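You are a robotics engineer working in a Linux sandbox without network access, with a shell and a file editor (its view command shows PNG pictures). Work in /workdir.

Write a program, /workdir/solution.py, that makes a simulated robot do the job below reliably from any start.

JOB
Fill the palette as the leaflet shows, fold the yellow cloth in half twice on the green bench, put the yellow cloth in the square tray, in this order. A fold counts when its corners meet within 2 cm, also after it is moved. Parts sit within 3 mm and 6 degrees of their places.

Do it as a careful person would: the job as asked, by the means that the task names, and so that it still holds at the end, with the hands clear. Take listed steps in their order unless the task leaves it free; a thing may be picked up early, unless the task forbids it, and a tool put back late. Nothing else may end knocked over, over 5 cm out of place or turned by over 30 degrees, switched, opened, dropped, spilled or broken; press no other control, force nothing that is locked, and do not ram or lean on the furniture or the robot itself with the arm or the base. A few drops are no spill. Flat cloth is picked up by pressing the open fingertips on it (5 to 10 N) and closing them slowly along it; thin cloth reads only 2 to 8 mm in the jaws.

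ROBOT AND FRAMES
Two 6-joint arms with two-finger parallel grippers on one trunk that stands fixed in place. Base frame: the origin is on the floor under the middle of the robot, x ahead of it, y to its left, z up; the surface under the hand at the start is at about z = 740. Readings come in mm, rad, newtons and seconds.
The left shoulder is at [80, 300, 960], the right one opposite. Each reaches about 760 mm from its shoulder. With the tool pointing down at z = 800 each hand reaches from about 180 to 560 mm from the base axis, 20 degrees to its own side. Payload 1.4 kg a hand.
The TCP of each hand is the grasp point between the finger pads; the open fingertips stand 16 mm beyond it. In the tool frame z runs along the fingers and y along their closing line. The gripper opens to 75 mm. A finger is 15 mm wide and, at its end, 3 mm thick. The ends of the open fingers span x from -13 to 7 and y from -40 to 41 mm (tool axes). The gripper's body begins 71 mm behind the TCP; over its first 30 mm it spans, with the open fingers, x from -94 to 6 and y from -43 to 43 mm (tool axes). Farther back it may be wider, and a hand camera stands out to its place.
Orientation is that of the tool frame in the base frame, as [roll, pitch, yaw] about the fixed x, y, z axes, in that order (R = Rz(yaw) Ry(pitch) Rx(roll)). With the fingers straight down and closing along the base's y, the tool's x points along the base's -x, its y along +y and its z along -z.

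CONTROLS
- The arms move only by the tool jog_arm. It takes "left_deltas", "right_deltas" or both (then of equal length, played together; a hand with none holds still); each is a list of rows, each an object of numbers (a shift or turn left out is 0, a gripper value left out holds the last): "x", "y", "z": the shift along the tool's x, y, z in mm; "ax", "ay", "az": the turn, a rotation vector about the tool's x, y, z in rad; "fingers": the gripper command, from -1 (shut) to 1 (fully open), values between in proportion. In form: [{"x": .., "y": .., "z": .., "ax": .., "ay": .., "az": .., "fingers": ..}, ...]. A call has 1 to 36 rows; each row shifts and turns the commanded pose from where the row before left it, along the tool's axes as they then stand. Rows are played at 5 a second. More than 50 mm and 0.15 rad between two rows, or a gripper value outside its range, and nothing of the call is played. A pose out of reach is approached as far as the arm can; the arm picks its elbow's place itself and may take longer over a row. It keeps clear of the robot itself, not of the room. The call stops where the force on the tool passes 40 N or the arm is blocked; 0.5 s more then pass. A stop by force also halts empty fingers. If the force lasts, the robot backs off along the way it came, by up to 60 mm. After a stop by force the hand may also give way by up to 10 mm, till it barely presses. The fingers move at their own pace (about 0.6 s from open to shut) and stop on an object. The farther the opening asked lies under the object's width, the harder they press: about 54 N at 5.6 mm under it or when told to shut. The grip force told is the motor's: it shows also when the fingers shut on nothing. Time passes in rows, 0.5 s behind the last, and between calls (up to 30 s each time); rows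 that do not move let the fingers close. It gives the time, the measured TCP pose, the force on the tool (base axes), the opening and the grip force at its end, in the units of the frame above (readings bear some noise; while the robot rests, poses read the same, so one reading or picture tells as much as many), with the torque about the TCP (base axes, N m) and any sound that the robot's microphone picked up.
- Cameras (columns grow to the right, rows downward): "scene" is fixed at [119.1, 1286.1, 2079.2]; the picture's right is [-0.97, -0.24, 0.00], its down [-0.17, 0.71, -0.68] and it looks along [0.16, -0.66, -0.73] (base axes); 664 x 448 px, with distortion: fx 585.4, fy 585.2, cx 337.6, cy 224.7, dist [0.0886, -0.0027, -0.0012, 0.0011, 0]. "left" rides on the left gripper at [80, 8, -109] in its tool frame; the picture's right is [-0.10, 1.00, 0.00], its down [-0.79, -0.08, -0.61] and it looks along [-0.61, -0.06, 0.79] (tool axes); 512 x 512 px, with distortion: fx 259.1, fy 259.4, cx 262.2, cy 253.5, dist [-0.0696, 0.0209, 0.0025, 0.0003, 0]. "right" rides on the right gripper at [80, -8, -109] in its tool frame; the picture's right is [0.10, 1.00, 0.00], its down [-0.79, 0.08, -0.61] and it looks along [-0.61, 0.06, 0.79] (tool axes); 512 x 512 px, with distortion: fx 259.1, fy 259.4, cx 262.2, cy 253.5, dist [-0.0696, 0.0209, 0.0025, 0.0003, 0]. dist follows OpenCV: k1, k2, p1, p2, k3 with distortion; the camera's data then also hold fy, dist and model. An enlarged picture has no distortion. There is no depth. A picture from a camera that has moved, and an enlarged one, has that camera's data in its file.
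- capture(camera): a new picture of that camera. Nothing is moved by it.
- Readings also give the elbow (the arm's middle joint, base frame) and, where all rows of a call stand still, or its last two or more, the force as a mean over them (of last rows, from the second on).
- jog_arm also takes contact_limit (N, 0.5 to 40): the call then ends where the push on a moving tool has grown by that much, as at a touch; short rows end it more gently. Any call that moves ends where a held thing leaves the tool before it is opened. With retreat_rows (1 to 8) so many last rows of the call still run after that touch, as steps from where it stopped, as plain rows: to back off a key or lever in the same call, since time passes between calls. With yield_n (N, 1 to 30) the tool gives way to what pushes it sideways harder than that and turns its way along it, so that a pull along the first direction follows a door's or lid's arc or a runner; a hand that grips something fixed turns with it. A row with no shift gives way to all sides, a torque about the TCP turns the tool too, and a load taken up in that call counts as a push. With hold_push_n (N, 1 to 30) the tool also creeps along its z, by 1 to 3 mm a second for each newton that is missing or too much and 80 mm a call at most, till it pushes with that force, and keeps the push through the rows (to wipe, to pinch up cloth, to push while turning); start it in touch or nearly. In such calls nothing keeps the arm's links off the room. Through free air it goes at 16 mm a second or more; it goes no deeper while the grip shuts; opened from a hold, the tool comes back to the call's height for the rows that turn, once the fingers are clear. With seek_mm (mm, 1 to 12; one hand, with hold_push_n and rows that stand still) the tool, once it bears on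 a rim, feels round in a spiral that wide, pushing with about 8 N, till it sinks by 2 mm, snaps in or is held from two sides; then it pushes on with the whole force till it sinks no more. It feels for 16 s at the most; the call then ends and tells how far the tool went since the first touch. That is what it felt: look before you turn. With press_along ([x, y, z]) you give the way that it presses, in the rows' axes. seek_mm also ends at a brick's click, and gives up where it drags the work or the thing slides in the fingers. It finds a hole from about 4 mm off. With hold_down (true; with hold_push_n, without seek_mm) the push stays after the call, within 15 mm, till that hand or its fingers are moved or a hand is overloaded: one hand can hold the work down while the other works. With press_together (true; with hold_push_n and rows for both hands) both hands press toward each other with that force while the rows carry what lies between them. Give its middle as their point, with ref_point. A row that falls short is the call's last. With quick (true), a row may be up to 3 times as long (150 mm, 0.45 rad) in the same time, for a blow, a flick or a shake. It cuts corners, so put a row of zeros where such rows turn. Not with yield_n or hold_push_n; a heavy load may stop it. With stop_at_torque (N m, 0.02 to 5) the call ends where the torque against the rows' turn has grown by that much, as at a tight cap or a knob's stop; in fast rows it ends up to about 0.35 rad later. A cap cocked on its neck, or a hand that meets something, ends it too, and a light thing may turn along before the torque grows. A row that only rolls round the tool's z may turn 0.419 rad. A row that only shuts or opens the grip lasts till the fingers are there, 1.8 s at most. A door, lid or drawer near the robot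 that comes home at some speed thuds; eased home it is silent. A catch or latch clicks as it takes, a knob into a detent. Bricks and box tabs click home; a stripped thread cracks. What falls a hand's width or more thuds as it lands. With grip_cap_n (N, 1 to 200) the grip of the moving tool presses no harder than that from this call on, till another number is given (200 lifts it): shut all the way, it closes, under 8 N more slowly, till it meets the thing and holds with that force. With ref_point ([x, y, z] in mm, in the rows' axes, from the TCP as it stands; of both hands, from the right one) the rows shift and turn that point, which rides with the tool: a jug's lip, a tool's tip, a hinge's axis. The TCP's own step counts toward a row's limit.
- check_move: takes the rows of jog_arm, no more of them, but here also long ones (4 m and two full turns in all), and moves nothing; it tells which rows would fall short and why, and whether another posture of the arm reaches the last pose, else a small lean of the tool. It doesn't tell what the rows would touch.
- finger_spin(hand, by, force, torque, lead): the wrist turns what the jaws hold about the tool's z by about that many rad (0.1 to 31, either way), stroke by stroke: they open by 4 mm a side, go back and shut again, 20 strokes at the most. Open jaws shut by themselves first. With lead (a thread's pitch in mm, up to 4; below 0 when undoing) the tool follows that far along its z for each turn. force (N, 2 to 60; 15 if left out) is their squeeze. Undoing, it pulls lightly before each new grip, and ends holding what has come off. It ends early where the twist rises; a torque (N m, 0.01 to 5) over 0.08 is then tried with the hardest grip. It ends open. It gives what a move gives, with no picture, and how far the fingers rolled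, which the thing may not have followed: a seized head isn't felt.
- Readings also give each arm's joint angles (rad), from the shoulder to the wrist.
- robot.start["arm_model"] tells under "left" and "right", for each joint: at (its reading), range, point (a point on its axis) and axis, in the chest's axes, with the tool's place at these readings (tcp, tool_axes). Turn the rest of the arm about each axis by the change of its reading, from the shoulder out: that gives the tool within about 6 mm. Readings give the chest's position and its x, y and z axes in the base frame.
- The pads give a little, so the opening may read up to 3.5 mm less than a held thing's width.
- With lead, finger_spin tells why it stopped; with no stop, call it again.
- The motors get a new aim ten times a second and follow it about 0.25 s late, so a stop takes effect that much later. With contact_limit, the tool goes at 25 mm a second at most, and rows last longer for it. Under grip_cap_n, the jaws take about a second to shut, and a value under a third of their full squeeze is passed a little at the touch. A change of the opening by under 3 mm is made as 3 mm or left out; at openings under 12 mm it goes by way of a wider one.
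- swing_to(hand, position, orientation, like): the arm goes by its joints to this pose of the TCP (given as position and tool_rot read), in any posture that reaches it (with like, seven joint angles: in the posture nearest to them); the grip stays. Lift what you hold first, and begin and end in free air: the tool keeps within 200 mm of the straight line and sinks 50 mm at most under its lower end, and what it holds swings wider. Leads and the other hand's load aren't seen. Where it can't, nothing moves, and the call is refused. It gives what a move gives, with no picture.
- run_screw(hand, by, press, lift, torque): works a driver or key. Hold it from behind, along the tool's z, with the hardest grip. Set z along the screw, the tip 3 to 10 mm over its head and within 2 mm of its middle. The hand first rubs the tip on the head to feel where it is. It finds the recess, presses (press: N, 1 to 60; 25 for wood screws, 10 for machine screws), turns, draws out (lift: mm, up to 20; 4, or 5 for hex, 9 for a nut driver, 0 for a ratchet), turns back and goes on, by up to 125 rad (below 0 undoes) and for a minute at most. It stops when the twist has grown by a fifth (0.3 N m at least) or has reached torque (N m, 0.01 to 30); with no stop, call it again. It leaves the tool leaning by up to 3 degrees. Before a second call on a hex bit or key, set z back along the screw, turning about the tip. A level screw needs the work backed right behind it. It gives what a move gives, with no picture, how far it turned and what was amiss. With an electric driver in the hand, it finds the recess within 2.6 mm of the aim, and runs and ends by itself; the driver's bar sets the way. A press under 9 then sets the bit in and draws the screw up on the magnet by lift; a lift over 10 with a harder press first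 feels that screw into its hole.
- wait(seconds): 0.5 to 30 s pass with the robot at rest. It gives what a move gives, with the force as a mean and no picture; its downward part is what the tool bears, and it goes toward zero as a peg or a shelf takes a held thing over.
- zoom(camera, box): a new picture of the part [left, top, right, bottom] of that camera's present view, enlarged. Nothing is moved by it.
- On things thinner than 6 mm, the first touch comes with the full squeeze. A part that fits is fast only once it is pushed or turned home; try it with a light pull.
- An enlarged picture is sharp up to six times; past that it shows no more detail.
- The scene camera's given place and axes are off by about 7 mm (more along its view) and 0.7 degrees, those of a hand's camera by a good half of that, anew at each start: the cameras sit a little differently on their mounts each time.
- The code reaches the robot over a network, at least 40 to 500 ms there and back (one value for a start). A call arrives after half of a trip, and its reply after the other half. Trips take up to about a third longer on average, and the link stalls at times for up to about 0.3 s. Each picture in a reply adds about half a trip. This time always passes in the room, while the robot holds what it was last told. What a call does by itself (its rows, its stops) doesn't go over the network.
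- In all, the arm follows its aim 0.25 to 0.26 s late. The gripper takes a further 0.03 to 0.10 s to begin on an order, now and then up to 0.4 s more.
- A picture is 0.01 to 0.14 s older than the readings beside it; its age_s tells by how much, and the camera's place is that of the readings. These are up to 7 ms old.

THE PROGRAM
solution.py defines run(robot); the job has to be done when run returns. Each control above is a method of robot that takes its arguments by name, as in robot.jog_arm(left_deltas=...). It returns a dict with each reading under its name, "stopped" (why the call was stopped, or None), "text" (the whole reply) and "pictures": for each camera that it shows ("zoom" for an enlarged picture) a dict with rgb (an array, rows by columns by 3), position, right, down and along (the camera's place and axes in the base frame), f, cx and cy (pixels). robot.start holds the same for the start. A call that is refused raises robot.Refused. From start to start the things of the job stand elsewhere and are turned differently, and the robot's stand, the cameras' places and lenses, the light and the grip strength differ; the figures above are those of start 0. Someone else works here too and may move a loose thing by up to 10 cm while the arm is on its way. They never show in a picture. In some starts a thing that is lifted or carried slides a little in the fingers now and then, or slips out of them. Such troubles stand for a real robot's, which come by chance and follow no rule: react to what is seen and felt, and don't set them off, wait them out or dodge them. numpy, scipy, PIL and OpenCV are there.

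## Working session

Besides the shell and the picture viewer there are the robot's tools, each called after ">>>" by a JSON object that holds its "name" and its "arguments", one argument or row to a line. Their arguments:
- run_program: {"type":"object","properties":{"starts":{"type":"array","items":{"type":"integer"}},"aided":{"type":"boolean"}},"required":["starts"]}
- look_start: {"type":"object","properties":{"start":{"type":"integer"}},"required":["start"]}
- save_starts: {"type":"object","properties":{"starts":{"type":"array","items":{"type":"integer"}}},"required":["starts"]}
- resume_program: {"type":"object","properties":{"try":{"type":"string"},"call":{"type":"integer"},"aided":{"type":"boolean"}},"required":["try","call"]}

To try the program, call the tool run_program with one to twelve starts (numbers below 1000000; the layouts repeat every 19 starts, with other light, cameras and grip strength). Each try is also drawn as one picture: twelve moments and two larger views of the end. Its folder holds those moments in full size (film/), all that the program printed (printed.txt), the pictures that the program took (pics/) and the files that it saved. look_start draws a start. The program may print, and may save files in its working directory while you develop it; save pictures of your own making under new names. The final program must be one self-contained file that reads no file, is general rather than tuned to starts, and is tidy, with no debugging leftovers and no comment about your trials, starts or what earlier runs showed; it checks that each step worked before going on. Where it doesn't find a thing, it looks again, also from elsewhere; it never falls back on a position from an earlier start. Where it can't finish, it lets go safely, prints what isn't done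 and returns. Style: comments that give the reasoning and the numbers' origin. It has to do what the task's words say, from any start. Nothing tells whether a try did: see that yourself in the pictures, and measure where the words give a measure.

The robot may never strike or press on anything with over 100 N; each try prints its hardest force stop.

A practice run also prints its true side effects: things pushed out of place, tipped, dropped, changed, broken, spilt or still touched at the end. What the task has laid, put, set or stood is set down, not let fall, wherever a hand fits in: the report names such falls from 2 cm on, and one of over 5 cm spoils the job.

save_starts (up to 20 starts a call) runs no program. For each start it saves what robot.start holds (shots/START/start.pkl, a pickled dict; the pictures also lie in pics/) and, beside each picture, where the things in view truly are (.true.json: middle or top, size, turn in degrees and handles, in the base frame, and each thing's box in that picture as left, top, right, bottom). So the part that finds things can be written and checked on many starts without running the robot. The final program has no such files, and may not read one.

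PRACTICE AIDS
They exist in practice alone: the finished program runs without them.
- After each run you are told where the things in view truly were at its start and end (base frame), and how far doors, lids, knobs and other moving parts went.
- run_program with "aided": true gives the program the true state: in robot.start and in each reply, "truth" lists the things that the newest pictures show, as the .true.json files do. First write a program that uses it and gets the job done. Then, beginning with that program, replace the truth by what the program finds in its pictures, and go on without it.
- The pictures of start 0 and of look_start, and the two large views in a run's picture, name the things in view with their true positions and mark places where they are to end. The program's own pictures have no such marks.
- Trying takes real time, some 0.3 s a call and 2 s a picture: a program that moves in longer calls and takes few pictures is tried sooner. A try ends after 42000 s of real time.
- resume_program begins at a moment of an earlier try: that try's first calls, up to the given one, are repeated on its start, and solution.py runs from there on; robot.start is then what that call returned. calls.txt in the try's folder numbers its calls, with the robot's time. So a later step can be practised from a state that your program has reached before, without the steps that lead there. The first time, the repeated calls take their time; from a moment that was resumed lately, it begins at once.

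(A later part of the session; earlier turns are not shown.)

>>> {"name": "run_program", "arguments": {
  "starts": [2,6,9,10,14,19,21,25,28,38,44,47],
  "aided": true
}}

```text
start 2: the program ran to its end; ended at 1224 s after 843 calls; force stops 0; side effects: quay tray was pushed out of place; picture: runs/063_start2/film.png
truly, at the start (base frame, mm): china palette middle [308.0, 375.0, 748.0], turned -95.0 degrees; yellow paint pan middle [577.0, 383.0, 749.0], turned 132.0 degrees; orange paint pan middle [397.0, 215.0, 749.0], turned -163.0 degrees; red paint pan middle [500.0, 348.0, 758.0], turned 0.0 degrees; purple paint pan middle [479.0, 419.0, 758.0], turned -91.0 degrees; blue paint pan middle [472.0, 226.0, 749.0], turned -121.0 degrees; green paint pan middle [441.0, 356.0, 758.0], turned 65.0 degrees; brown paint pan middle [548.0, 498.0, 754.0], turned 169.0 degrees; black paint pan middle [314.0, 205.0, 749.0], turned 27.0 degrees; yellow cloth middle [431.0, 45.0, 760.0], its own corners [[369.0, 46.0, 741.0], [443.0, -25.0, 741.0], [477.0, -25.0, 741.0], [461.0, 190.0, 741.0]], 28% lying open; green bench top [600.0, 300.0, 740.0], turned -90.0 degrees; square tray top [325.0, -214.0, 745.0], turned -85.0 degrees; square tray middle [325.0, -214.0, 755.0], turned -85.0 degrees; pan board middle [465.0, 380.0, 744.0], turned -90.0 degrees
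truly, at the end (base frame, mm): china palette middle [308.0, 375.0, 748.0], turned -95.0 degrees; yellow paint pan middle [577.0, 383.0, 749.0], turned 132.0 degrees; red paint pan middle [500.0, 348.0, 758.0], turned 0.0 degrees; purple paint pan middle [479.0, 419.0, 758.0], turned -91.0 degrees; green paint pan middle [441.0, 356.0, 758.0], turned 65.0 degrees; brown paint pan middle [548.0, 498.0, 754.0], turned 169.0 degrees; yellow cloth middle [371.0, -243.0, 750.0], its own corners [[293.0, -189.0, 746.0], [293.0, -188.0, 747.0], [277.0, -179.0, 751.0], [295.0, -204.0, 753.0]], 27% lying open; green bench top [600.0, 300.0, 740.0], turned -90.0 degrees; square tray top [379.0, -235.0, 745.0], turned -90.0 degrees; square tray middle [379.0, -235.0, 755.0], turned -90.0 degrees
Spreading the cloth, which covers 28% of its size.
Spreading the cloth, which covers 102% of its size.
First fold, left: the corners are 4 mm apart.
First fold, right: the corners are 10 mm apart.
Second fold: the corners are 34 mm apart.
The cloth is opened up again.
Spreading the cloth, which covers 103% of its size.
First fold, left: the corners are 6 mm apart.
First fold, right: the corners are 19 mm apart.
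Second fold: the corners are 20 mm apart.
The cloth is opened up again.
Spreading the cloth, which covers 47% of its size.
First fold, left: the corners are 2 mm apart.
First fold, right: the corners are 9 mm apart.
Second fold: the corners are 10 mm apart.
In the tray: the corners are 21 mm apart.
EXC KeyboardInterrupt('watchdog time') [('main', 2833), ('advance', 2641), ('see_cloth', 1823), ('move_both', 315), ('play', 305), ('send', 267), ('g', 2684)]

start 6: the program ran to its end; ended at 1332 s after 898 calls; force stops 0; side effects: quay tray was pushed out of place; quay cloth is still touched; picture: runs/063_start6/film.png
truly, at the start (base frame, mm): china palette middle [308.0, 319.0, 748.0], turned -83.0 degrees; yellow paint pan middle [583.0, 380.0, 749.0], turned 164.0 degrees; orange paint pan middle [419.0, 216.0, 749.0], turned -5.0 degrees; red paint pan middle [509.0, 373.0, 758.0], turned 118.0 degrees; purple paint pan middle [517.0, 426.0, 758.0], turned -71.0 degrees; blue paint pan middle [560.0, 216.0, 749.0], turned -49.0 degrees; green paint pan middle [430.0, 411.0, 758.0], turned 0.0 degrees; brown paint pan middle [503.0, 499.0, 758.0], turned 125.0 degrees; black paint pan middle [433.0, 314.0, 758.0], turned 170.0 degrees; yellow cloth middle [404.0, 81.0, 760.0], its own corners [[336.0, 107.0, 741.0], [390.0, 15.0, 741.0], [444.0, -7.0, 741.0], [530.0, 174.0, 741.0]], 25% lying open; green bench top [600.0, 300.0, 740.0], turned -90.0 degrees; square tray top [339.0, -134.0, 745.0], turned -94.0 degrees; square tray middle [339.0, -134.0, 755.0], turned -94.0 degrees; pan board middle [465.0, 380.0, 744.0], turned -90.0 degrees
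truly, at the end (base frame, mm): china palette middle [312.0, 340.0, 748.0], turned -84.0 degrees; yellow paint pan middle [583.0, 380.0, 749.0], turned 164.0 degrees; orange paint pan middle [475.0, 231.0, 749.0], turned -8.0 degrees; red paint pan middle [509.0, 373.0, 758.0], turned 118.0 degrees; purple paint pan middle [517.0, 426.0, 758.0], turned -71.0 degrees; blue paint pan middle [334.0, 355.0, 765.0], turned -91.0 degrees; green paint pan middle [430.0, 411.0, 758.0], turned 0.0 degrees; brown paint pan middle [503.0, 499.0, 758.0], turned 125.0 degrees; black paint pan middle [433.0, 314.0, 758.0], turned 170.0 degrees; yellow cloth middle [363.0, -287.0, 761.0], its own corners [[383.0, -367.0, 775.0], [277.0, -204.0, 758.0], [279.0, -199.0, 748.0], [281.0, -202.0, 746.0]], 26% lying open; green bench top [600.0, 300.0, 740.0], turned -90.0 degrees; square tray top [381.0, -261.0, 745.0], turned -90.0 degrees; square tray middle [381.0, -261.0, 755.0], turned -90.0 degrees; painted wood block middle [470.0, -300.0, 563.0], turned -90.0 degrees
Spreading the cloth, which covers 26% of its size.
Spreading the cloth, which covers 98% of its size.
First fold, left: the corners are 10 mm apart.
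First fold, right: the corners are 6 mm apart.
Second fold: the corners are 2 mm apart.
In the tray: the corners are 2 mm apart.
In the tray: the corners are 999 mm apart.
The cloth is opened up again.
Spreading the cloth, which covers 28% of its size.
Spreading the cloth, which covers 85% of its size.
Spreading the cloth, which covers 98% of its size.
First fold, left: the corners are 5 mm apart.
First fold, right: the corners are 10 mm apart.
Second fold: the corners are 7 mm apart.
In the tray: the corners are 20 mm apart.
The cloth is opened up again.
EXC KeyboardInterrupt('watchdog time') [('main', 2833), ('advance', 2647), ('g', 2755), ('open_up', 2448), ('top_hold', 2420), ('see_corners', 2384), ('look', 2694), ('look', 341), ('rest', 256), ('wait', 247), ('g', 2684)]

start 9: the program ran to its end; ended at 1225 s after 875 calls; force stops 0; side effects: quay cloth is still touched; picture: runs/063_start9/film.png
truly, at the start (base frame, mm): china palette middle [354.0, 339.0, 748.0], turned -90.0 degrees; yellow paint pan middle [645.0, 393.0, 749.0], turned -19.0 degrees; orange paint pan middle [433.0, 200.0, 749.0], turned -57.0 degrees; red paint pan middle [541.0, 381.0, 758.0], turned -19.0 degrees; purple paint pan middle [480.0, 474.0, 758.0], turned -90.0 degrees; blue paint pan middle [550.0, 285.0, 758.0], turned -90.0 degrees; green paint pan middle [502.0, 204.0, 749.0], turned -137.0 degrees; brown paint pan middle [569.0, 480.0, 758.0], turned -53.0 degrees; black paint pan middle [480.0, 348.0, 758.0], turned -90.0 degrees; yellow cloth middle [432.0, 95.0, 759.0], its own corners [[364.0, 108.0, 741.0], [425.0, 18.0, 741.0], [474.0, 13.0, 741.0], [548.0, 186.0, 743.0]], 24% lying open; green bench top [650.0, 300.0, 740.0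], turned -90.0 degrees; square tray top [395.0, -236.0, 745.0], turned -99.0 degrees; pan board middle [515.0, 380.0, 744.0], turned -90.0 degrees; square tray middle [395.0, -236.0, 755.0], turned -99.0 degrees
truly, at the end (base frame, mm): china palette middle [354.0, 339.0, 748.0], turned -90.0 degrees; yellow paint pan middle [645.0, 393.0, 749.0], turned -19.0 degrees; orange paint pan middle [379.0, 399.0, 765.0], turned -90.0 degrees; red paint pan middle [541.0, 381.0, 758.0], turned -19.0 degrees; purple paint pan middle [480.0, 474.0, 758.0], turned -90.0 degrees; blue paint pan middle [550.0, 285.0, 758.0], turned -90.0 degrees; green paint pan middle [377.0, 356.0, 765.0], turned -90.0 degrees; brown paint pan middle [569.0, 480.0, 758.0], turned -53.0 degrees; black paint pan middle [480.0, 348.0, 758.0], turned -90.0 degrees; yellow cloth middle [549.0, 38.0, 749.0], its own corners [[527.0, 188.0, 743.0], [529.0, -59.0, 758.0], [532.0, -93.0, 763.0], [409.0, 46.0, 741.0]], 43% lying open; green bench top [650.0, 300.0, 740.0], turned -90.0 degrees; square tray middle [384.0, -285.0, 755.0], turned -90.0 degrees; pan board middle [515.0, 380.0, 744.0], turned -90.0 degrees
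Spreading the cloth, which covers 25% of its size.
Spreading the cloth, which covers 103% of its size.
First fold, left: the corners are 10 mm apart.
First fold, right: the corners are 8 mm apart.
Second fold: the corners are 13 mm apart.
In the tray: the corners are 11 mm apart.
In the tray: the corners are 999 mm apart.
The cloth is opened up again.
Spreading the cloth, which covers 43% of its size.
Spreading the cloth, which covers 47% of its size.
First fold, left: the corners are 3 mm apart.
First fold, right: the corners are 10 mm apart.
Second fold: the corners are 11 mm apart.
In the tray: the corners are 21 mm apart.
The cloth is opened up again.
Spreading the cloth, which covers 49% of its size.
EXC KeyboardInterrupt('watchdog time') [('main', 2833), ('advance', 2651), ('g', 2755), ('spread', 2250), ('<genexpr>', 2250), ('take', 2140), ('catch', 2118), ('play', 305), ('send', 267), ('g', 2684)]

start 10: the program ran to its end; ended at 1234 s after 920 calls; force stops 0; side effects: quay cloth is still touched; picture: runs/063_start10/film.png
truly, at the start (base frame, mm): china palette middle [360.0, 318.0, 748.0], turned -90.0 degrees; yellow paint pan middle [613.0, 333.0, 753.0], turned -176.0 degrees; orange paint pan middle [447.0, 168.0, 749.0], turned -30.0 degrees; red paint pan middle [640.0, 296.0, 749.0], turned 178.0 degrees; purple paint pan middle [573.0, 380.0, 758.0], turned 86.0 degrees; blue paint pan middle [591.0, 165.0, 749.0], turned -60.0 degrees; green paint pan middle [516.0, 146.0, 749.0], turned 19.0 degrees; brown paint pan middle [479.0, 460.0, 755.0], turned 32.0 degrees; black paint pan middle [474.0, 332.0, 758.0], turned -102.0 degrees; yellow cloth middle [508.0, -8.0, 766.0], its own corners [[425.0, -3.0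, 741.0], [488.0, -82.0, 741.0], [539.0, -84.0, 741.0], [587.0, 113.0, 741.0]], 24% lying open; green bench top [650.0, 250.0, 740.0], turned -90.0 degrees; square tray top [422.0, -273.0, 745.0], turned -86.0 degrees; square tray middle [422.0, -273.0, 755.0], turned -86.0 degrees
truly, at the end (base frame, mm): china palette middle [365.0, 334.0, 748.0], turned -91.0 degrees; yellow paint pan middle [613.0, 333.0, 753.0], turned -176.0 degrees; orange paint pan middle [392.0, 391.0, 765.0], turned -91.0 degrees; red paint pan middle [640.0, 296.0, 749.0], turned 178.0 degrees; purple paint pan middle [573.0, 380.0, 758.0], turned 86.0 degrees; blue paint pan middle [396.0, 347.0, 764.0], turned -115.0 degrees; green paint pan middle [391.0, 301.0, 765.0], turned 89.0 degrees; brown paint pan middle [479.0, 460.0, 755.0], turned 32.0 degrees; black paint pan middle [474.0, 332.0, 758.0], turned -102.0 degrees; yellow cloth middle [372.0, 46.0, 748.0], its own corners [[315.0, 185.0, 759.0], [298.0, 196.0, 742.0], [323.0, -112.0, 744.0], [332.0, -84.0, 764.0]], 43% lying open; green bench top [650.0, 250.0, 740.0], turned -90.0 degrees; square tray middle [382.0, -291.0, 755.0], turned -91.0 degrees; pan board middle [515.0, 330.0, 744.0], turned -90.0 degrees
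Spreading the cloth, which covers 24% of its size.
Spreading the cloth, which covers 97% of its size.
First fold, left: the corners are 13 mm apart.
First fold, right: the corners are 4 mm apart.
Second fold: the corners are 9 mm apart.
In the tray: the corners are 8 mm apart.
In the tray: the corners are 999 mm apart.
The cloth is opened up again.
Spreading the cloth, which covers 42% of its size.
Spreading the cloth, which covers 33% of its size.
Spreading the cloth, which covers 33% of its size.
Spreading the cloth, which covers 59% of its size.
Spreading the cloth, which covers 53% of its size.
Spreading the cloth, which covers 53% of its size.
Spreading the cloth, which covers 89% of its size.
First fold, left: the corners are 32 mm apart.
The fold is made anew.
EXC KeyboardInterrupt('watchdog time') [('main', 2833), ('advance', 2644), ('g', 2755), ('fold_anew', 2432), ('hang_and_lay', 2259), ('g', 2755), ('fold_once', 2359), ('let_unroll', 2337), ('settle', 330), ('move_both', 315), ('play', 305), ('send', 267), ('g', 2684)]

start 14: the program ran to its end; ended at 1245 s after 894 calls; force stops 0; side effects: quay tray was pushed out of place; quay cloth is still touched; picture: runs/063_start14/film.png
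truly, at the start (base frame, mm): china palette middle [305.0, 358.0, 748.0], turned -90.0 degrees; yellow paint pan middle [477.0, 335.0, 758.0], turned -20.0 degrees; orange paint pan middle [409.0, 321.0, 758.0], turned -132.0 degrees; red paint pan middle [595.0, 449.0, 749.0], turned -150.0 degrees; purple paint pan middle [403.0, 521.0, 758.0], turned -8.0 degrees; blue paint pan middle [503.0, 401.0, 758.0], turned 39.0 degrees; green paint pan middle [436.0, 452.0, 758.0], turned -143.0 degrees; brown paint pan middle [500.0, 524.0, 758.0], turned -90.0 degrees; black paint pan middle [434.0, 251.0, 749.0], turned -42.0 degrees; yellow cloth middle [472.0, 133.0, 760.0], its own corners [[409.0, 143.0, 741.0], [489.0, 73.0, 741.0], [540.0, 74.0, 741.0], [497.0, 280.0, 742.0]], 28% lying open; green bench top [600.0, 350.0, 740.0], turned -90.0 degrees; square tray top [352.0, -205.0, 745.0], turned -82.0 degrees; pan board middle [465.0, 430.0, 744.0], turned -90.0 degrees; square tray middle [352.0, -205.0, 755.0], turned -82.0 degrees
truly, at the end (base frame, mm): china palette middle [305.0, 358.0, 748.0], turned -90.0 degrees; yellow paint pan middle [477.0, 335.0, 758.0], turned -20.0 degrees; orange paint pan middle [409.0, 321.0, 758.0], turned -132.0 degrees; red paint pan middle [595.0, 449.0, 749.0], turned -150.0 degrees; purple paint pan middle [403.0, 521.0, 758.0], turned -8.0 degrees; blue paint pan middle [503.0, 401.0, 758.0], turned 39.0 degrees; green paint pan middle [436.0, 452.0, 758.0], turned -143.0 degrees; brown paint pan middle [500.0, 524.0, 758.0], turned -90.0 degrees; black paint pan middle [434.0, 251.0, 749.0], turned -42.0 degrees; yellow cloth middle [598.0, 45.0, 750.0], its own corners [[561.0, 211.0, 742.0], [645.0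, -82.0, 745.0], [659.0, -105.0, 757.0], [444.0, 41.0, 749.0]], 38% lying open; green bench top [600.0, 350.0, 740.0], turned -90.0 degrees; square tray top [382.0, -271.0, 745.0], turned -91.0 degrees; pan board middle [465.0, 430.0, 744.0], turned -90.0 degrees; palette leaflet middle [797.0, 403.0, 873.0], turned -75.0 degrees; square tray middle [382.0, -271.0, 755.0], turned -91.0 degrees
Spreading the cloth, which covers 28% of its size.
Spreading the cloth, which covers 93% of its size.
First fold, left: the corners are 1 mm apart.
First fold, right: the corners are 37 mm apart.
The fold is made anew.
Spreading the cloth, which covers 46% of its size.
Spreading the cloth, which covers 46% of its size.
Spreading the cloth, which covers 39% of its size.
Spreading the cloth, which covers 37% of its size.
Spreading the cloth, which covers 74% of its size.
Spreading the cloth, which covers 74% of its size.
Spreading the cloth, which covers 102% of its size.
First fold, left: the corners are 10 mm apart.
First fold, right: the corners are 17 mm apart.
Second fold: the corners are 12 mm apart.
In the tray: the corners are 24 mm apart.
The cloth is opened up again.
Spreading the cloth, which covers 41% of its size.
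Spreading the cloth, which covers 42% of its size.
EXC KeyboardInterrupt('watchdog time') [('main', 2833), ('advance', 2651), ('g', 2755), ('spread', 2250), ('<genexpr>', 2250), ('take', 2140), ('catch', 2118), ('play', 305), ('send', 267), ('g', 2684)]

start 19: the program ran to its end; ended at 1348 s after 795 calls; force stops 0; side effects: quay tray was pushed out of place; quay cloth is still touched; picture: runs/063_start19/film.png
truly, at the start (base frame, mm): china palette middle [254.0, 324.0, 748.0], turned -87.0 degrees; yellow paint pan middle [501.0, 333.0, 749.0], turned 176.0 degrees; orange paint pan middle [309.0, 170.0, 749.0], turned 100.0 degrees; red paint pan middle [450.0, 298.0, 758.0], turned 0.0 degrees; purple paint pan middle [443.0, 368.0, 758.0], turned 105.0 degrees; blue paint pan middle [463.0, 200.0, 755.0], turned -171.0 degrees; green paint pan middle [395.0, 299.0, 758.0], turned 86.0 degrees; brown paint pan middle [467.0, 443.0, 758.0], turned 19.0 degrees; black paint pan middle [366.0, 158.0, 749.0], turned -22.0 degrees; yellow cloth middle [393.0, 13.0, 759.0], its own corners [[321.0, 6.0, 741.0], [405.0, -57.0, 741.0], [456.0, -59.0, 741.0], [457.0, 156.0, 741.0]], 27% lying open; green bench top [550.0, 250.0, 740.0], turned -90.0 degrees; square tray top [305.0, -291.0, 745.0], turned -82.0 degrees; pan board middle [415.0, 330.0, 744.0], turned -90.0 degrees; square tray middle [305.0, -291.0, 755.0], turned -82.0 degrees
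truly, at the end (base frame, mm): china palette middle [257.0, 336.0, 748.0], turned -86.0 degrees; yellow paint pan middle [501.0, 333.0, 749.0], turned 176.0 degrees; orange paint pan middle [279.0, 396.0, 765.0], turned 90.0 degrees; red paint pan middle [450.0, 298.0, 758.0], turned 0.0 degrees; purple paint pan middle [443.0, 368.0, 758.0], turned 105.0 degrees; blue paint pan middle [279.0, 354.0, 765.0], turned -89.0 degrees; green paint pan middle [395.0, 299.0, 758.0], turned 86.0 degrees; brown paint pan middle [467.0, 443.0, 758.0], turned 19.0 degrees; black paint pan middle [280.0, 307.0, 765.0], turned 91.0 degrees; yellow cloth middle [356.0, 118.0, 746.0], its own corners [[290.0, 183.0, 742.0], [281.0, 181.0, 741.0], [290.0, 169.0, 769.0], [268.0, 171.0, 764.0]], 25% lying open; green bench top [550.0, 250.0, 740.0], turned -90.0 degrees; square tray top [385.0, -291.0, 745.0], turned -90.0 degrees; pan board middle [415.0, 330.0, 744.0], turned -90.0 degrees; square tray middle [385.0, -291.0, 755.0], turned -90.0 degrees; palette leaflet middle [728.0, 270.0, 873.0], turned -108.0 degrees
Spreading the cloth, which covers 29% of its size.
Spreading the cloth, which covers 100% of its size.
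First fold, left: the corners are 4 mm apart.
First fold, right: the corners are 7 mm apart.
Second fold: the corners are 4 mm apart.
In the tray: the corners are 8 mm apart.
In the tray: the corners are 999 mm apart.
The cloth is opened up again.
Spreading the cloth, which covers 42% of its size.
Spreading the cloth, which covers 51% of its size.
Spreading the cloth, which covers 51% of its size.
Spreading the cloth, which covers 88% of its size.
Spreading the cloth, which covers 103% of its size.
First fold, left: the corners are 13 mm apart.
First fold, right: the corners are 13 mm apart.
EXC KeyboardInterrupt('watchdog time') [('main', 2833), ('advance', 2635), ('g', 2755), ('fold_again', 2577), ('iron', 1002), ('play', 305), ('send', 267), ('g', 2684)]

start 21: the program ran to its end; ended at 1208 s after 859 calls; force stops 0; side effects: quay tray was pushed out of place; picture: runs/063_start21/film.png
truly, at the start (base frame, mm): china palette middle [308.0, 375.0, 748.0], turned -95.0 degrees; yellow paint pan middle [577.0, 383.0, 749.0], turned 132.0 degrees; orange paint pan middle [397.0, 215.0, 749.0], turned -163.0 degrees; red paint pan middle [500.0, 348.0, 758.0], turned 0.0 degrees; purple paint pan middle [479.0, 419.0, 758.0], turned -91.0 degrees; blue paint pan middle [472.0, 226.0, 749.0], turned -121.0 degrees; green paint pan middle [441.0, 356.0, 758.0], turned 65.0 degrees; brown paint pan middle [548.0, 498.0, 754.0], turned 169.0 degrees; black paint pan middle [314.0, 205.0, 749.0], turned 27.0 degrees; yellow cloth middle [431.0, 45.0, 760.0], its own corners [[369.0, 46.0, 741.0], [443.0, -25.0, 741.0], [477.0, -25.0, 741.0], [461.0, 190.0, 741.0]], 28% lying open; green bench top [600.0, 300.0, 740.0], turned -90.0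 degrees; square tray top [325.0, -214.0, 745.0], turned -85.0 degrees; pan board middle [465.0, 380.0, 744.0], turned -90.0 degrees; square tray middle [325.0, -214.0, 755.0], turned -85.0 degrees
truly, at the end (base frame, mm): china palette middle [308.0, 375.0, 748.0], turned -95.0 degrees; yellow paint pan middle [577.0, 383.0, 749.0], turned 132.0 degrees; orange paint pan middle [338.0, 433.0, 765.0], turned -90.0 degrees; red paint pan middle [500.0, 348.0, 758.0], turned 0.0 degrees; purple paint pan middle [479.0, 419.0, 758.0], turned -91.0 degrees; blue paint pan middle [337.0, 390.0, 765.0], turned -101.0 degrees; green paint pan middle [441.0, 356.0, 758.0], turned 65.0 degrees; brown paint pan middle [548.0, 498.0, 754.0], turned 169.0 degrees; black paint pan middle [246.0, 202.0, 749.0], turned 32.0 degrees; yellow cloth middle [354.0, 139.0, 747.0], its own corners [[282.0, 198.0, 742.0], [285.0, 205.0, 746.0], [277.0, 202.0, 751.0], [291.0, 223.0, 741.0]], 26% lying open; green bench top [600.0, 300.0, 740.0], turned -90.0 degrees; square tray top [372.0, -276.0, 745.0], turned -90.0 degrees; pan board middle [465.0, 380.0, 744.0], turned -90.0 degrees; square tray middle [372.0, -276.0, 755.0], turned -90.0 degrees
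Spreading the cloth, which covers 28% of its size.
Spreading the cloth, which covers 103% of its size.
First fold, left: the corners are 11 mm apart.
First fold, right: the corners are 11 mm apart.
Second fold: the corners are 32 mm apart.
The cloth is opened up again.
Spreading the cloth, which covers 104% of its size.
First fold, left: the corners are 1 mm apart.
First fold, right: the corners are 21 mm apart.
The fold is made anew.
Spreading the cloth, which covers 101% of its size.
Spreading the cloth, which covers 103% of its size.
Spreading the cloth, which covers 104% of its size.
Spreading the cloth, which covers 104% of its size.
Spreading the cloth, which covers 103% of its size.
Spreading the cloth, which covers 103% of its size.
First fold, left: the corners are 7 mm apart.
First fold, right: the corners are 17 mm apart.
EXC KeyboardInterrupt('watchdog time') [('main', 2833), ('advance', 2617), ('see_cloth', 1824), ('look', 2694), ('look', 341), ('rest', 256), ('wait', 247), ('g', 2684)]

start 25: the program ran to its end; ended at 1192 s after 899 calls; force stops 0; side effects: quay tray was pushed out of place; quay cloth is still touched; picture: runs/063_start25/film.png
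truly, at the start (base frame, mm): china palette middle [308.0, 319.0, 748.0], turned -83.0 degrees; yellow paint pan middle [583.0, 380.0, 749.0], turned 164.0 degrees; orange paint pan middle [419.0, 216.0, 749.0], turned -5.0 degrees; red paint pan middle [509.0, 373.0, 758.0], turned 118.0 degrees; purple paint pan middle [517.0, 426.0, 758.0], turned -71.0 degrees; blue paint pan middle [560.0, 216.0, 749.0], turned -49.0 degrees; green paint pan middle [430.0, 411.0, 758.0], turned 0.0 degrees; brown paint pan middle [503.0, 499.0, 758.0], turned 125.0 degrees; black paint pan middle [433.0, 314.0, 758.0], turned 170.0 degrees; yellow cloth middle [404.0, 81.0, 760.0], its own corners [[336.0, 107.0, 741.0], [390.0, 15.0, 741.0], [444.0, -7.0, 741.0], [530.0, 174.0, 741.0]], 25% lying open; green bench top [600.0, 300.0, 740.0], turned -90.0 degrees; square tray top [339.0, -134.0, 745.0], turned -94.0 degrees; square tray middle [339.0, -134.0, 755.0], turned -94.0 degrees; pan board middle [465.0, 380.0, 744.0], turned -90.0 degrees
truly, at the end (base frame, mm): china palette middle [312.0, 338.0, 748.0], turned -84.0 degrees; yellow paint pan middle [583.0, 380.0, 749.0], turned 164.0 degrees; orange paint pan middle [333.0, 399.0, 765.0], turned 89.0 degrees; red paint pan middle [509.0, 373.0, 758.0], turned 118.0 degrees; purple paint pan middle [517.0, 426.0, 758.0], turned -71.0 degrees; blue paint pan middle [335.0, 354.0, 765.0], turned -91.0 degrees; green paint pan middle [430.0, 411.0, 758.0], turned 0.0 degrees; brown paint pan middle [503.0, 499.0, 758.0], turned 125.0 degrees; black paint pan middle [433.0, 314.0, 758.0], turned 170.0 degrees; yellow cloth middle [288.0, 41.0, 921.0], its own corners [[286.0, 192.0, 1052.0], [286.0, -87.0,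 1055.0], [271.0, -111.0, 773.0], [237.0, 147.0, 779.0]], 13% lying open; green bench top [600.0, 300.0, 740.0], turned -90.0 degrees; square tray top [384.0, -293.0, 745.0], turned -90.0 degrees; square tray middle [384.0, -293.0, 755.0], turned -90.0 degrees; pan board middle [465.0, 380.0, 744.0], turned -90.0 degrees
Spreading the cloth, which covers 26% of its size.
Spreading the cloth, which covers 27% of its size.
Spreading the cloth, which covers 100% of its size.
First fold, left: the corners are 5 mm apart.
First fold, right: the corners are 6 mm apart.
Second fold: the corners are 5 mm apart.
In the tray: the corners are 13 mm apart.
In the tray: the corners are 999 mm apart.
The cloth is opened up again.
Spreading the cloth, which covers 44% of its size.
Spreading the cloth, which covers 30% of its size.
Spreading the cloth, which covers 37% of its size.
Spreading the cloth, which covers 78% of its size.
Spreading the cloth, which covers 91% of its size.
Spreading the cloth, which covers 87% of its size.
First fold, left: the corners are 35 mm apart.
The fold is made anew.
EXC KeyboardInterrupt('watchdog time') [('main', 2833), ('advance', 2644), ('g', 2755), ('fold_anew', 2432), ('hang_and_lay', 2257), ('hang', 2194), ('stretch', 2203), ('carry', 2179), ('move_both', 315), ('play', 305), ('send', 267), ('g', 2684)]

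start 28: the program ran to its end; ended at 1311 s after 851 calls; force stops 0; side effects: none; picture: runs/063_start28/film.png
truly, at the start (base frame, mm): china palette middle [354.0, 339.0, 748.0], turned -90.0 degrees; yellow paint pan middle [645.0, 393.0, 749.0], turned -19.0 degrees; orange paint pan middle [433.0, 200.0, 749.0], turned -57.0 degrees; red paint pan middle [541.0, 381.0, 758.0], turned -19.0 degrees; purple paint pan middle [480.0, 474.0, 758.0], turned -90.0 degrees; blue paint pan middle [550.0, 285.0, 758.0], turned -90.0 degrees; green paint pan middle [502.0, 204.0, 749.0], turned -137.0 degrees; brown paint pan middle [569.0, 480.0, 758.0], turned -53.0 degrees; black paint pan middle [480.0, 348.0, 758.0], turned -90.0 degrees; yellow cloth middle [432.0, 95.0, 759.0], its own corners [[364.0, 108.0, 741.0], [425.0, 18.0, 741.0], [474.0, 13.0, 741.0], [548.0, 186.0, 743.0]], 24% lying open; green bench top [650.0, 300.0, 740.0], turned -90.0 degrees; square tray top [395.0, -236.0, 745.0], turned -99.0 degrees; pan board middle [515.0, 380.0, 744.0], turned -90.0 degrees; square tray middle [395.0, -236.0, 755.0], turned -99.0 degrees
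truly, at the end (base frame, mm): china palette middle [354.0, 339.0, 748.0], turned -90.0 degrees; yellow paint pan middle [645.0, 393.0, 749.0], turned -19.0 degrees; orange paint pan middle [384.0, 400.0, 765.0], turned -90.0 degrees; red paint pan middle [541.0, 381.0, 758.0], turned -19.0 degrees; purple paint pan middle [480.0, 474.0, 758.0], turned -90.0 degrees; blue paint pan middle [550.0, 285.0, 758.0], turned -90.0 degrees; green paint pan middle [381.0, 354.0, 765.0], turned -90.0 degrees; brown paint pan middle [569.0, 480.0, 758.0], turned -53.0 degrees; black paint pan middle [480.0, 348.0, 758.0], turned -90.0 degrees; yellow cloth middle [342.0, 77.0, 748.0], its own corners [[273.0, -107.0, 744.0], [326.0, 68.0, 742.0], [274.0, 210.0, 741.0], [276.0, 195.0, 750.0]], 46% lying open; green bench top [650.0, 300.0, 740.0], turned -90.0 degrees; square tray top [380.0, -283.0, 745.0], turned -90.0 degrees; square tray middle [380.0, -283.0, 755.0], turned -90.0 degrees; pan board middle [515.0, 380.0, 744.0], turned -90.0 degrees
Spreading the cloth, which covers 26% of its size.
Spreading the cloth, which covers 102% of its size.
First fold, left: the corners are 1 mm apart.
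First fold, right: the corners are 6 mm apart.
Second fold: the corners are 7 mm apart.
In the tray: the corners are 7 mm apart.
In the tray: the corners are 999 mm apart.
The cloth is opened up again.
Spreading the cloth, which covers 26% of its size.
Spreading the cloth, which covers 46% of its size.
Spreading the cloth, which covers 81% of its size.
Spreading the cloth, which covers 78% of its size.
Spreading the cloth, which covers 97% of its size.
First fold, left: the corners are 33 mm apart.
The fold is made anew.
Spreading the cloth, which covers 48% of its size.
EXC KeyboardInterrupt('watchdog time') [('main', 2833), ('advance', 2651), ('g', 2755), ('spread', 2250), ('<genexpr>', 2250), ('take', 2138), ('move_both', 315), ('play', 305), ('send', 267), ('g', 2684)]

start 38: the program ran to its end; ended at 1235 s after 936 calls; force stops 0; side effects: quay tray was pushed out of place; quay cloth is still touched; picture: runs/063_start38/film.png
truly, at the start (base frame, mm): china palette middle [254.0, 324.0, 748.0], turned -87.0 degrees; yellow paint pan middle [501.0, 333.0, 749.0], turned 176.0 degrees; orange paint pan middle [309.0, 170.0, 749.0], turned 100.0 degrees; red paint pan middle [450.0, 298.0, 758.0], turned 0.0 degrees; purple paint pan middle [443.0, 368.0, 758.0], turned 105.0 degrees; blue paint pan middle [463.0, 200.0, 755.0], turned -171.0 degrees; green paint pan middle [395.0, 299.0, 758.0], turned 86.0 degrees; brown paint pan middle [467.0, 443.0, 758.0], turned 19.0 degrees; black paint pan middle [366.0, 158.0, 749.0], turned -22.0 degrees; yellow cloth middle [393.0, 13.0, 759.0], its own corners [[321.0, 6.0, 741.0], [405.0, -57.0, 741.0], [456.0, -59.0, 741.0], [457.0, 156.0, 741.0]], 27% lying open; green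 bench top [550.0, 250.0, 740.0], turned -90.0 degrees; square tray top [305.0, -291.0, 745.0], turned -82.0 degrees; pan board middle [415.0, 330.0, 744.0], turned -90.0 degrees; square tray middle [305.0, -291.0, 755.0], turned -82.0 degrees
truly, at the end (base frame, mm): china palette middle [257.0, 337.0, 748.0], turned -86.0 degrees; yellow paint pan middle [501.0, 333.0, 749.0], turned 176.0 degrees; orange paint pan middle [280.0, 397.0, 765.0], turned 89.0 degrees; red paint pan middle [450.0, 298.0, 758.0], turned 0.0 degrees; purple paint pan middle [443.0, 368.0, 758.0], turned 105.0 degrees; blue paint pan middle [280.0, 354.0, 765.0], turned -93.0 degrees; green paint pan middle [395.0, 299.0, 758.0], turned 86.0 degrees; brown paint pan middle [467.0, 443.0, 758.0], turned 19.0 degrees; black paint pan middle [284.0, 306.0, 765.0], turned 90.0 degrees; yellow cloth middle [377.0, 128.0, 747.0], its own corners [[301.0, 193.0, 745.0], [301.0, 195.0, 747.0], [295.0, 181.0, 750.0], [299.0, 189.0, 744.0]], 22% lying open; green bench top [550.0, 250.0, 740.0], turned -90.0 degrees; square tray middle [438.0, -104.0, 755.0], turned -78.0 degrees; pan board middle [415.0, 330.0, 744.0], turned -90.0 degrees; palette leaflet middle [728.0, 270.0, 873.0], turned -108.0 degrees
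Spreading the cloth, which covers 29% of its size.
Spreading the cloth, which covers 99% of its size.
First fold, left: the corners are 17 mm apart.
First fold, right: the corners are 9 mm apart.
Second fold: the corners are 12 mm apart.
In the tray: the corners are 14 mm apart.
In the tray: the corners are 999 mm apart.
The cloth is opened up again.
Spreading the cloth, which covers 95% of its size.
First fold, left: the corners are 7 mm apart.
First fold, right: the corners are 12 mm apart.
Second fold: the corners are 19 mm apart.
The cloth is opened up again.
Spreading the cloth, which covers 95% of its size.
First fold, left: the corners are 8 mm apart.
First fold, right: the corners are 12 mm apart.
Second fold: the corners are 10 mm apart.
EXC KeyboardInterrupt('watchdog time') [('main', 2833), ('advance', 2631), ('g', 2755), ('put_in_tray', 2600), ('move', 320), ('move_both', 315), ('play', 305), ('send', 267), ('g', 2684)]

start 44: the program ran to its end; ended at 1235 s after 919 calls; force stops 0; side effects: quay tray was pushed out of place; picture: runs/063_start44/film.png
truly, at the start (base frame, mm): china palette middle [308.0, 319.0, 748.0], turned -83.0 degrees; yellow paint pan middle [583.0, 380.0, 749.0], turned 164.0 degrees; orange paint pan middle [419.0, 216.0, 749.0], turned -5.0 degrees; red paint pan middle [509.0, 373.0, 758.0], turned 118.0 degrees; purple paint pan middle [517.0, 426.0, 758.0], turned -71.0 degrees; blue paint pan middle [560.0, 216.0, 749.0], turned -49.0 degrees; green paint pan middle [430.0, 411.0, 758.0], turned 0.0 degrees; brown paint pan middle [503.0, 499.0, 758.0], turned 125.0 degrees; black paint pan middle [433.0, 314.0, 758.0], turned 170.0 degrees; yellow cloth middle [404.0, 81.0, 760.0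], its own corners [[336.0, 107.0, 741.0], [390.0, 15.0, 741.0], [444.0, -7.0, 741.0], [530.0, 174.0, 741.0]], 25% lying open; green bench top [600.0, 300.0, 740.0], turned -90.0 degrees; square tray top [339.0, -134.0, 745.0], turned -94.0 degrees; square tray middle [339.0, -134.0, 755.0], turned -94.0 degrees; pan board middle [465.0, 380.0, 744.0], turned -90.0 degrees
truly, at the end (base frame, mm): china palette middle [312.0, 340.0, 748.0], turned -84.0 degrees; yellow paint pan middle [583.0, 380.0, 749.0], turned 164.0 degrees; orange paint pan middle [329.0, 399.0, 765.0], turned 90.0 degrees; red paint pan middle [509.0, 373.0, 758.0], turned 118.0 degrees; purple paint pan middle [517.0, 426.0, 758.0], turned -71.0 degrees; blue paint pan middle [332.0, 355.0, 765.0], turned -91.0 degrees; green paint pan middle [430.0, 411.0, 758.0], turned 0.0 degrees; brown paint pan middle [503.0, 499.0, 758.0], turned 125.0 degrees; black paint pan middle [433.0, 314.0, 758.0], turned 170.0 degrees; yellow cloth middle [451.0, 61.0, 742.0], its own corners [[307.0, 225.0, 742.0], [613.0, 201.0, 749.0], [597.0, -104.0, 754.0], [293.0, -81.0, 750.0]], 98% lying open; green bench top [600.0, 300.0, 740.0], turned -90.0 degrees; square tray top [386.0, -292.0, 745.0], turned -90.0 degrees; pan board middle [465.0, 380.0, 744.0], turned -90.0 degrees; square tray middle [386.0, -292.0, 755.0], turned -90.0 degrees; palette leaflet middle [791.0, 375.0, 873.0], turned -98.0 degrees
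Spreading the cloth, which covers 26% of its size.
Spreading the cloth, which covers 86% of its size.
First fold, left: the corners are 6 mm apart.
First fold, right: the corners are 14 mm apart.
First fold, left: the corners are 4 mm apart.
First fold, right: the corners are 14 mm apart.
Second fold: the corners are 16 mm apart.
In the tray: the corners are 15 mm apart.
In the tray: the corners are 999 mm apart.
The cloth is opened up again.
Spreading the cloth, which covers 101% of its size.
First fold, left: the corners are 34 mm apart.
The fold is made anew.
Spreading the cloth, which covers 42% of its size.
Spreading the cloth, which covers 34% of its size.
Spreading the cloth, which covers 41% of its size.
Spreading the cloth, which covers 60% of its size.
Spreading the cloth, which covers 69% of its size.
EXC KeyboardInterrupt('watchdog time') [('main', 2833), ('advance', 2651), ('g', 2755), ('spread', 2251), ('hang_and_lay', 2262), ('lay_out', 2223), ('let_go', 2145), ('move_both', 315), ('play', 305), ('send', 267), ('g', 2684)]

start 47: the program ran to its end; ended at 1280 s after 766 calls; force stops 0; side effects: quay cloth is still touched; picture: runs/063_start47/film.png
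truly, at the start (base frame, mm): china palette middle [354.0, 339.0, 748.0], turned -90.0 degrees; yellow paint pan middle [645.0, 393.0, 749.0], turned -19.0 degrees; orange paint pan middle [433.0, 200.0, 749.0], turned -57.0 degrees; red paint pan middle [541.0, 381.0, 758.0], turned -19.0 degrees; purple paint pan middle [480.0, 474.0, 758.0], turned -90.0 degrees; blue paint pan middle [550.0, 285.0, 758.0], turned -90.0 degrees; green paint pan middle [502.0, 204.0, 749.0], turned -137.0 degrees; brown paint pan middle [569.0, 480.0, 758.0], turned -53.0 degrees; black paint pan middle [480.0, 348.0, 758.0], turned -90.0 degrees; yellow cloth middle [432.0, 95.0, 759.0], its own corners [[364.0, 108.0, 741.0], [425.0, 18.0, 741.0], [474.0, 13.0, 741.0], [548.0, 186.0, 743.0]], 24% lying open; green bench top [650.0, 300.0, 740.0], turned -90.0 degrees; square tray top [395.0, -236.0, 745.0], turned -99.0 degrees; pan board middle [515.0, 380.0, 744.0], turned -90.0 degrees; square tray middle [395.0, -236.0, 755.0], turned -99.0 degrees
truly, at the end (base frame, mm): china palette middle [354.0, 339.0, 748.0], turned -90.0 degrees; yellow paint pan middle [645.0, 393.0, 749.0], turned -19.0 degrees; red paint pan middle [541.0, 381.0, 758.0], turned -19.0 degrees; purple paint pan middle [480.0, 474.0, 758.0], turned -90.0 degrees; blue paint pan middle [550.0, 285.0, 758.0], turned -90.0 degrees; brown paint pan middle [569.0, 480.0, 758.0], turned -53.0 degrees; black paint pan middle [480.0, 348.0, 758.0], turned -90.0 degrees; yellow cloth middle [363.0, 59.0, 748.0], its own corners [[273.0, -48.0, 754.0], [505.0, -22.0, 741.0], [499.0, 189.0, 741.0], [255.0, 169.0, 741.0]], 61% lying open; green bench top [650.0, 300.0, 740.0], turned -90.0 degrees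; square tray top [382.0, -280.0, 745.0], turned -89.0 degrees; pan board middle [515.0, 380.0, 744.0], turned -90.0 degrees; square tray middle [382.0, -280.0, 755.0], turned -89.0 degrees; palette leaflet middle [849.0, 354.0, 873.0], turned -90.0 degrees
Spreading the cloth, which covers 26% of its size.
Spreading the cloth, which covers 103% of its size.
First fold, left: the corners are 1 mm apart.
First fold, right: the corners are 6 mm apart.
Second fold: the corners are 5 mm apart.
In the tray: the corners are 14 mm apart.
In the tray: the corners are 999 mm apart.
The cloth is opened up again.
Spreading the cloth, which covers 27% of its size.
Spreading the cloth, which covers 34% of its size.
Spreading the cloth, which covers 26% of its size.
Spreading the cloth, which covers 33% of its size.
Spreading the cloth, which covers 46% of its size.
Spreading the cloth, which covers 65% of its size.
EXC KeyboardInterrupt('watchdog time') [('main', 2833), ('advance', 2651), ('g', 2755), ('spread', 2250), ('<genexpr>', 2250), ('take', 2140), ('catch', 2113), ('pinch', 982), ('press', 975), ('send', 267), ('g', 2684)]
```

```bash
cd /workdir; for s in 2 6 9 10 14 19 21 25 28 38 44 47; do echo "== $s"; cat runs/063_start$s/story.txt | cut -c1-300; done
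```

```text
== 2
pans(t0,r0,tr0) s s F1 
 fold1 5,4,3 | 18,9,2 ch[6/4|20] ch[10/10|20] F2 
 fold2 -11,-5,1 | 6,29,3 | -4,9,10 = 38 
 iron2 -11,-6,0 | -1,33,5 | -6,14,8 = 40 st[34/36|40] open r-1.5:2.1 
 bared -12,-5,0 | -83,189,-25 l-1.5:0.0 l-0.5:2.3 s F1 
 fold1 3,4,5 | -14,12,-1 ch[7/6|18] ch[20/19|18] F2 
 fold2 5,6,1 | 8,4,12 | 28,6,4 = 28 
 iron2 6,6,1 | 8,4,12 | 25,8,5 = 26 st[26/26|26] 
 stroke 5,6,1 | 7,4,10 | 18,10,5 = 21 st[20/42|21] open r-1.5:3.4 
 bared 6,7,6 | -17,-1,-31 l-1.5:2.5 s F1 
 fold1 1,-3,2 | 8,-13,7 ch[4/2|16] ch[11/9|16] F2 
 fold2 0,3,1 | -3,10,18 | 6,-15,7 = 28 
 iron2 1,3,1 | -9,12,13 | 8,-11,6 = 29 st[10/14|29] T v70 
 tray 1,1,1 | -17,8,5 | 4,-15,7 = 31 in[22/21|31] | real 3000
== 6
pans(t0,r0,tr0) pans(t57,r61,tr0) s s F1 
 fold1 7,8,3 | 0,7,2 ch[11/10|11] ch[7/6|11] F2 
 fold2 4,7,1 | 4,23,1 | 2,10,5 = 23 
 iron2 4,8,1 | 3,23,0 | 4,21,2 = 23 st[21/23|23] 
 stroke 4,7,1 | 2,23,0 | 1,22,3 = 23 st[3/2|23] T v70 
 tray 1,4,1 | -3,16,0 | -4,14,4 = 16 in[3/2|16] 
 DONE true 16 real 1204
 open r-1.5:4.0 
 bared 3,3,1 | -16,34,-16 ! fetch s s s F1 
 fold1 3,2,1 | -1,11,1 ch[6/5|11] ch[10/10|11] F2 
 fold2 0,5,1 | -6,2,6 | -7,-2,10 = 13 
 iron2 0,6,1 | -6,3,5 | -9,-2,10 = 15 st[12/7|15] T v52 
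 tray -3,3,2 | -6,-3,16 | -8,-20,27 = 34 in[20/23|34] open r-1.5:2.1 
 bared -2,3,2 | -106,163,-17 | real 3019
== 9
pans(t0,r0,tr0) s s F1 
 fold1 5,9,1 | 0,8,2 ch[10/10|10] ch[9/8|10] F2 
 fold2 1,7,1 | 4,4,10 | 9,-4,10 = 16 
 iron2 0,5,1 | 3,3,6 | 5,-4,9 = 13 st[13/26|13] T v70 
 tray -2,3,1 | -1,3,5 | -4,-8,9 = 13 in[13/11|13] 
 DONE true 14 real 1120
 open r-1.5:3.1 
 bared -1,3,2 | -4,43,1 l-1.5:2.5 s s F1 
 fold1 1,4,-2 | -1,9,4 ch[7/3|9] ch[11/10|9] F2 
 fold2 2,3,0 | -16,11,13 | -8,-3,20 = 23 
 iron2 2,4,0 | -19,11,9 | -19,0,13 = 25 st[11/12|25] T v52 
 tray 20,4,-4 | 1,10,3 | -3,-12,3 = 28 in[21/23|28] open r-1.5:3.1 
 bared 18,5,-9 | -1,16,-7 l-1.5:1.6 s | real 3022
== 10
pans(t0,r0,tr0) pans(t60,r63,tr0) s s F1 
 fold1 9,9,-2 | -1,4,1 ch[13/13|12] ch[5/4|12] F2 
 fold2 5,5,0 | 7,6,13 | 14,-1,12 = 18 
 iron2 4,5,1 | 5,8,10 | 10,3,10 = 14 st[14/9|14] T v70 
 tray 4,3,0 | 3,6,10 | 5,5,12 = 13 in[11/8|13] 
 DONE true 14 real 1125
 open r-1.5:3.2 
 bared 5,4,0 | -7,48,8 l-1.5:2.0 s s ! s s s ! s s F1 
 fold1 -25,-16,0 | -5,8,17 ch[32/32|29] anew l-1.5:2.0 r-1.5:2.2 F1 | real 3001
== 14
pans(t0,r0,tr0) s s F1 ! ! ch[9/1|13] ch[47/37|13] anew l-1.5:2.7 r-1.5:2.3 F1 s ! s s s s ! s s F1 
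 fold1 5,11,7 | 8,14,2 ch[10/10|16] ch[17/17|16] F2 
 fold2 4,12,2 | 7,1,15 | 9,4,18 = 20 
 iron2 4,12,2 | 10,2,12 | 7,5,14 = 16 st[14/12|16] T v52 
 tray 0,3,4 | 3,-16,16 | 0,-18,21 = 27 in[24/26|27] open r-1.5:3.4 
 bared -1,3,3 | 0,9,-4 l-1.5:2.3 s ! s | real 3006
== 19
pans(t0,r0,tr0) pans(t71,r74,tr0) s s F1 
 fold1 2,2,10 | -1,7,1 ch[10/4|10] ch[8/7|10] F2 
 fold2 1,3,8 | 1,8,10 | 1,-1,11 = 12 
 iron2 1,3,7 | 0,8,9 | -1,2,10 = 12 st[6/4|12] T v70 
 tray 0,4,5 | -5,7,8 | -8,0,9 = 12 in[8/8|12] 
 DONE true 12 real 1191
 open r-1.5:2.2 
 bared 0,4,6 | -87,186,-15 l-1.5:4.2 s F1 s ! s s s F1 
 fold1 8,2,-1 | -14,24,-2 ch[17/13|27] ch[30/13|27] F2 
 fold2 10,3,1 | -18,-10,5 | 0,-9,18 = 31 | real 3006
== 21
pans(t0,r0,tr0) s s F1 
 fold1 5,10,5 | -7,9,0 ch[11/11|12] ch[11/11|12] F2 
 fold2 2,10,1 | 7,34,0 | 13,20,7 = 34 
 iron2 1,9,2 | 5,33,2 | 12,21,8 = 33 st[34/32|33] open r-1.5:2.1 
 bared 1,10,1 | -144,147,-29 l-1.5:0.0 l-0.5:1.8 s F1 
 fold1 1,0,3 | 15,11,21 ch[4/1|28] ch[58/21|28] anew l-1.5:2.9 r-1.5:2.3 s s s s s s F1 
 fold1 -6,-5,-8 | 14,9,26 ch[9/7|30] ch[21/17|30] F2 
 fold2 -3,-6,-5 | 9,18,-6 | -2,-2,13 = 29 
 iron2 -3,-7,-4 | 6,18,-5 | -8,-3,5 = 27 | real 3000
== 25
pans(t0,r0,tr0) pans(t53,r61,tr0) s ! s s F1 
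 fold1 4,4,1 | -1,5,0 ch[5/6|5] ch[6/6|5] F2 
 fold2 3,3,1 | -2,8,6 | 3,3,7 = 10 
 iron2 3,4,1 | -2,11,2 | 3,10,4 = 11 st[5/5|11] T v52 
 tray 1,1,1 | -5,14,5 | -7,2,8 = 15 in[13/15|15] 
 DONE true 16 real 1156
 open r-1.5:4.1 
 bared 0,1,2 | -15,27,20 l-1.5:2.2 s s s s s s F1 
 fold1 23,11,-17 | -1,9,-3 ch[44/35|30] anew l-1.5:2.6 r-1.5:2.6 | real 3006
== 28
pans(t0,r0,tr0) s s F1 
 fold1 4,6,1 | 2,6,2 ch[1/1|7] ch[7/6|7] F2 
 fold2 1,5,1 | 3,16,12 | 9,1,18 = 20 
 iron2 1,4,1 | 1,18,6 | 2,14,15 = 20 st[9/7|20] T v52 
 tray -2,1,2 | -3,13,16 | -3,9,20 = 22 in[10/7|22] 
 DONE true 22 real 1169
 open r-1.5:2.2 
 bared -1,2,1 | -25,-9,13 ! fetch s s s F1 s s F1 
 fold1 21,7,1 | -5,5,-1 ch[33/35|22] anew l-1.5:0.0 l-0.5:3.7 r-1.5:0.0 r-0.5:1.8 s | real 3001
== 38
pans(t0,r0,tr0) pans(t56,r64,tr0) s s F1 
 fold1 5,6,-6 | -4,7,-2 ch[28/17|9] ch[9/9|9] F2 
 fold2 3,6,2 | 4,-6,23 | 9,-20,21 = 32 
 iron2 2,6,1 | 0,3,4 | 2,-6,10 = 15 st[15/15|15] 
 stroke 3,5,1 | 0,2,4 | -1,-5,7 = 12 st[14/12|12] T v70 
 tray 0,5,2 | -2,5,5 | -4,-7,9 = 14 in[16/14|14] 
 DONE true 14 real 1151
 open r-1.5:2.2 
 bared 1,5,2 | -118,178,-52 l-1.5:2.4 s F1 
 fold1 -3,-5,1 | 7,-1,2 ch[15/7|7] ch[29/12|7] F2 
 fold2 -17,-15,0 | -16,6,5 | -24,-14,7 = 28 
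 iron2 -15,-16,0 | -17,4,0 | -24,-12,8 = 28 st[19/18|28] 
 stroke -15,-17,0 | -17,4,0 | -25,-12,6 = 28 st[19/19|28] open r-1.5:2.8 
 bared -15,-14,0 | -121,168,-58 l-1.5:2.6 s F1 
 fold1 2,-3,9 | -1,14,3 ch[14/8|14] ch[16/12|14] F2 
 fold2 1,4,2 | 2,6,4 | 4,-7,6 = 13 
 iron2 1,4,2 | 1,6,3 | -2,-4,6 = 10 st[10/11|10] T v52 | real 3009
== 44
pans(t0,r0,tr0) pans(t53,r61,tr0) s s F1 
 fold1 -2,-7,1 | 2,14,2 ch[11/6|14] ch[20/14|14] F2 ! ch[11/4|14] ch[21/14|14] F2 
 fold2 0,0,1 | -10,18,16 | -8,-4,32 = 33 
 iron2 0,0,1 | -16,24,7 | -14,6,16 = 29 st[18/18|29] 
 stroke 0,0,1 | -16,24,3 | -18,7,11 = 29 st[16/16|29] T v52 
 tray -1,1,2 | -15,3,20 | -11,-11,23 = 27 in[17/15|27] 
 DONE true 28 real 1240
 open r-1.5:2.5 
 bared 0,0,2 | -123,166,-36 l-1.5:2.3 s F1 
 fold1 19,0,2 | 2,2,2 ch[38/34|19] anew l-1.5:3.5 r-1.5:4.3 s s s s s | real 3004
== 47
pans(t0,r0,tr0) s s F1 
 fold1 2,5,2 | 0,6,2 ch[1/1|6] ch[6/7|6] F2 
 fold2 -1,2,3 | 4,19,2 | 1,9,7 = 19 
 iron2 0,2,3 | 3,19,1 | 4,17,6 = 19 st[18/5|19] T v52 
 tray -1,1,2 | -3,11,11 | -3,0,12 = 15 in[14/14|15] 
 DONE true 16 real 1163
 open r-1.5:7.8 
 bared -2,2,2 | -4,24,12 ! fetch s s s s s s | real 3008
```

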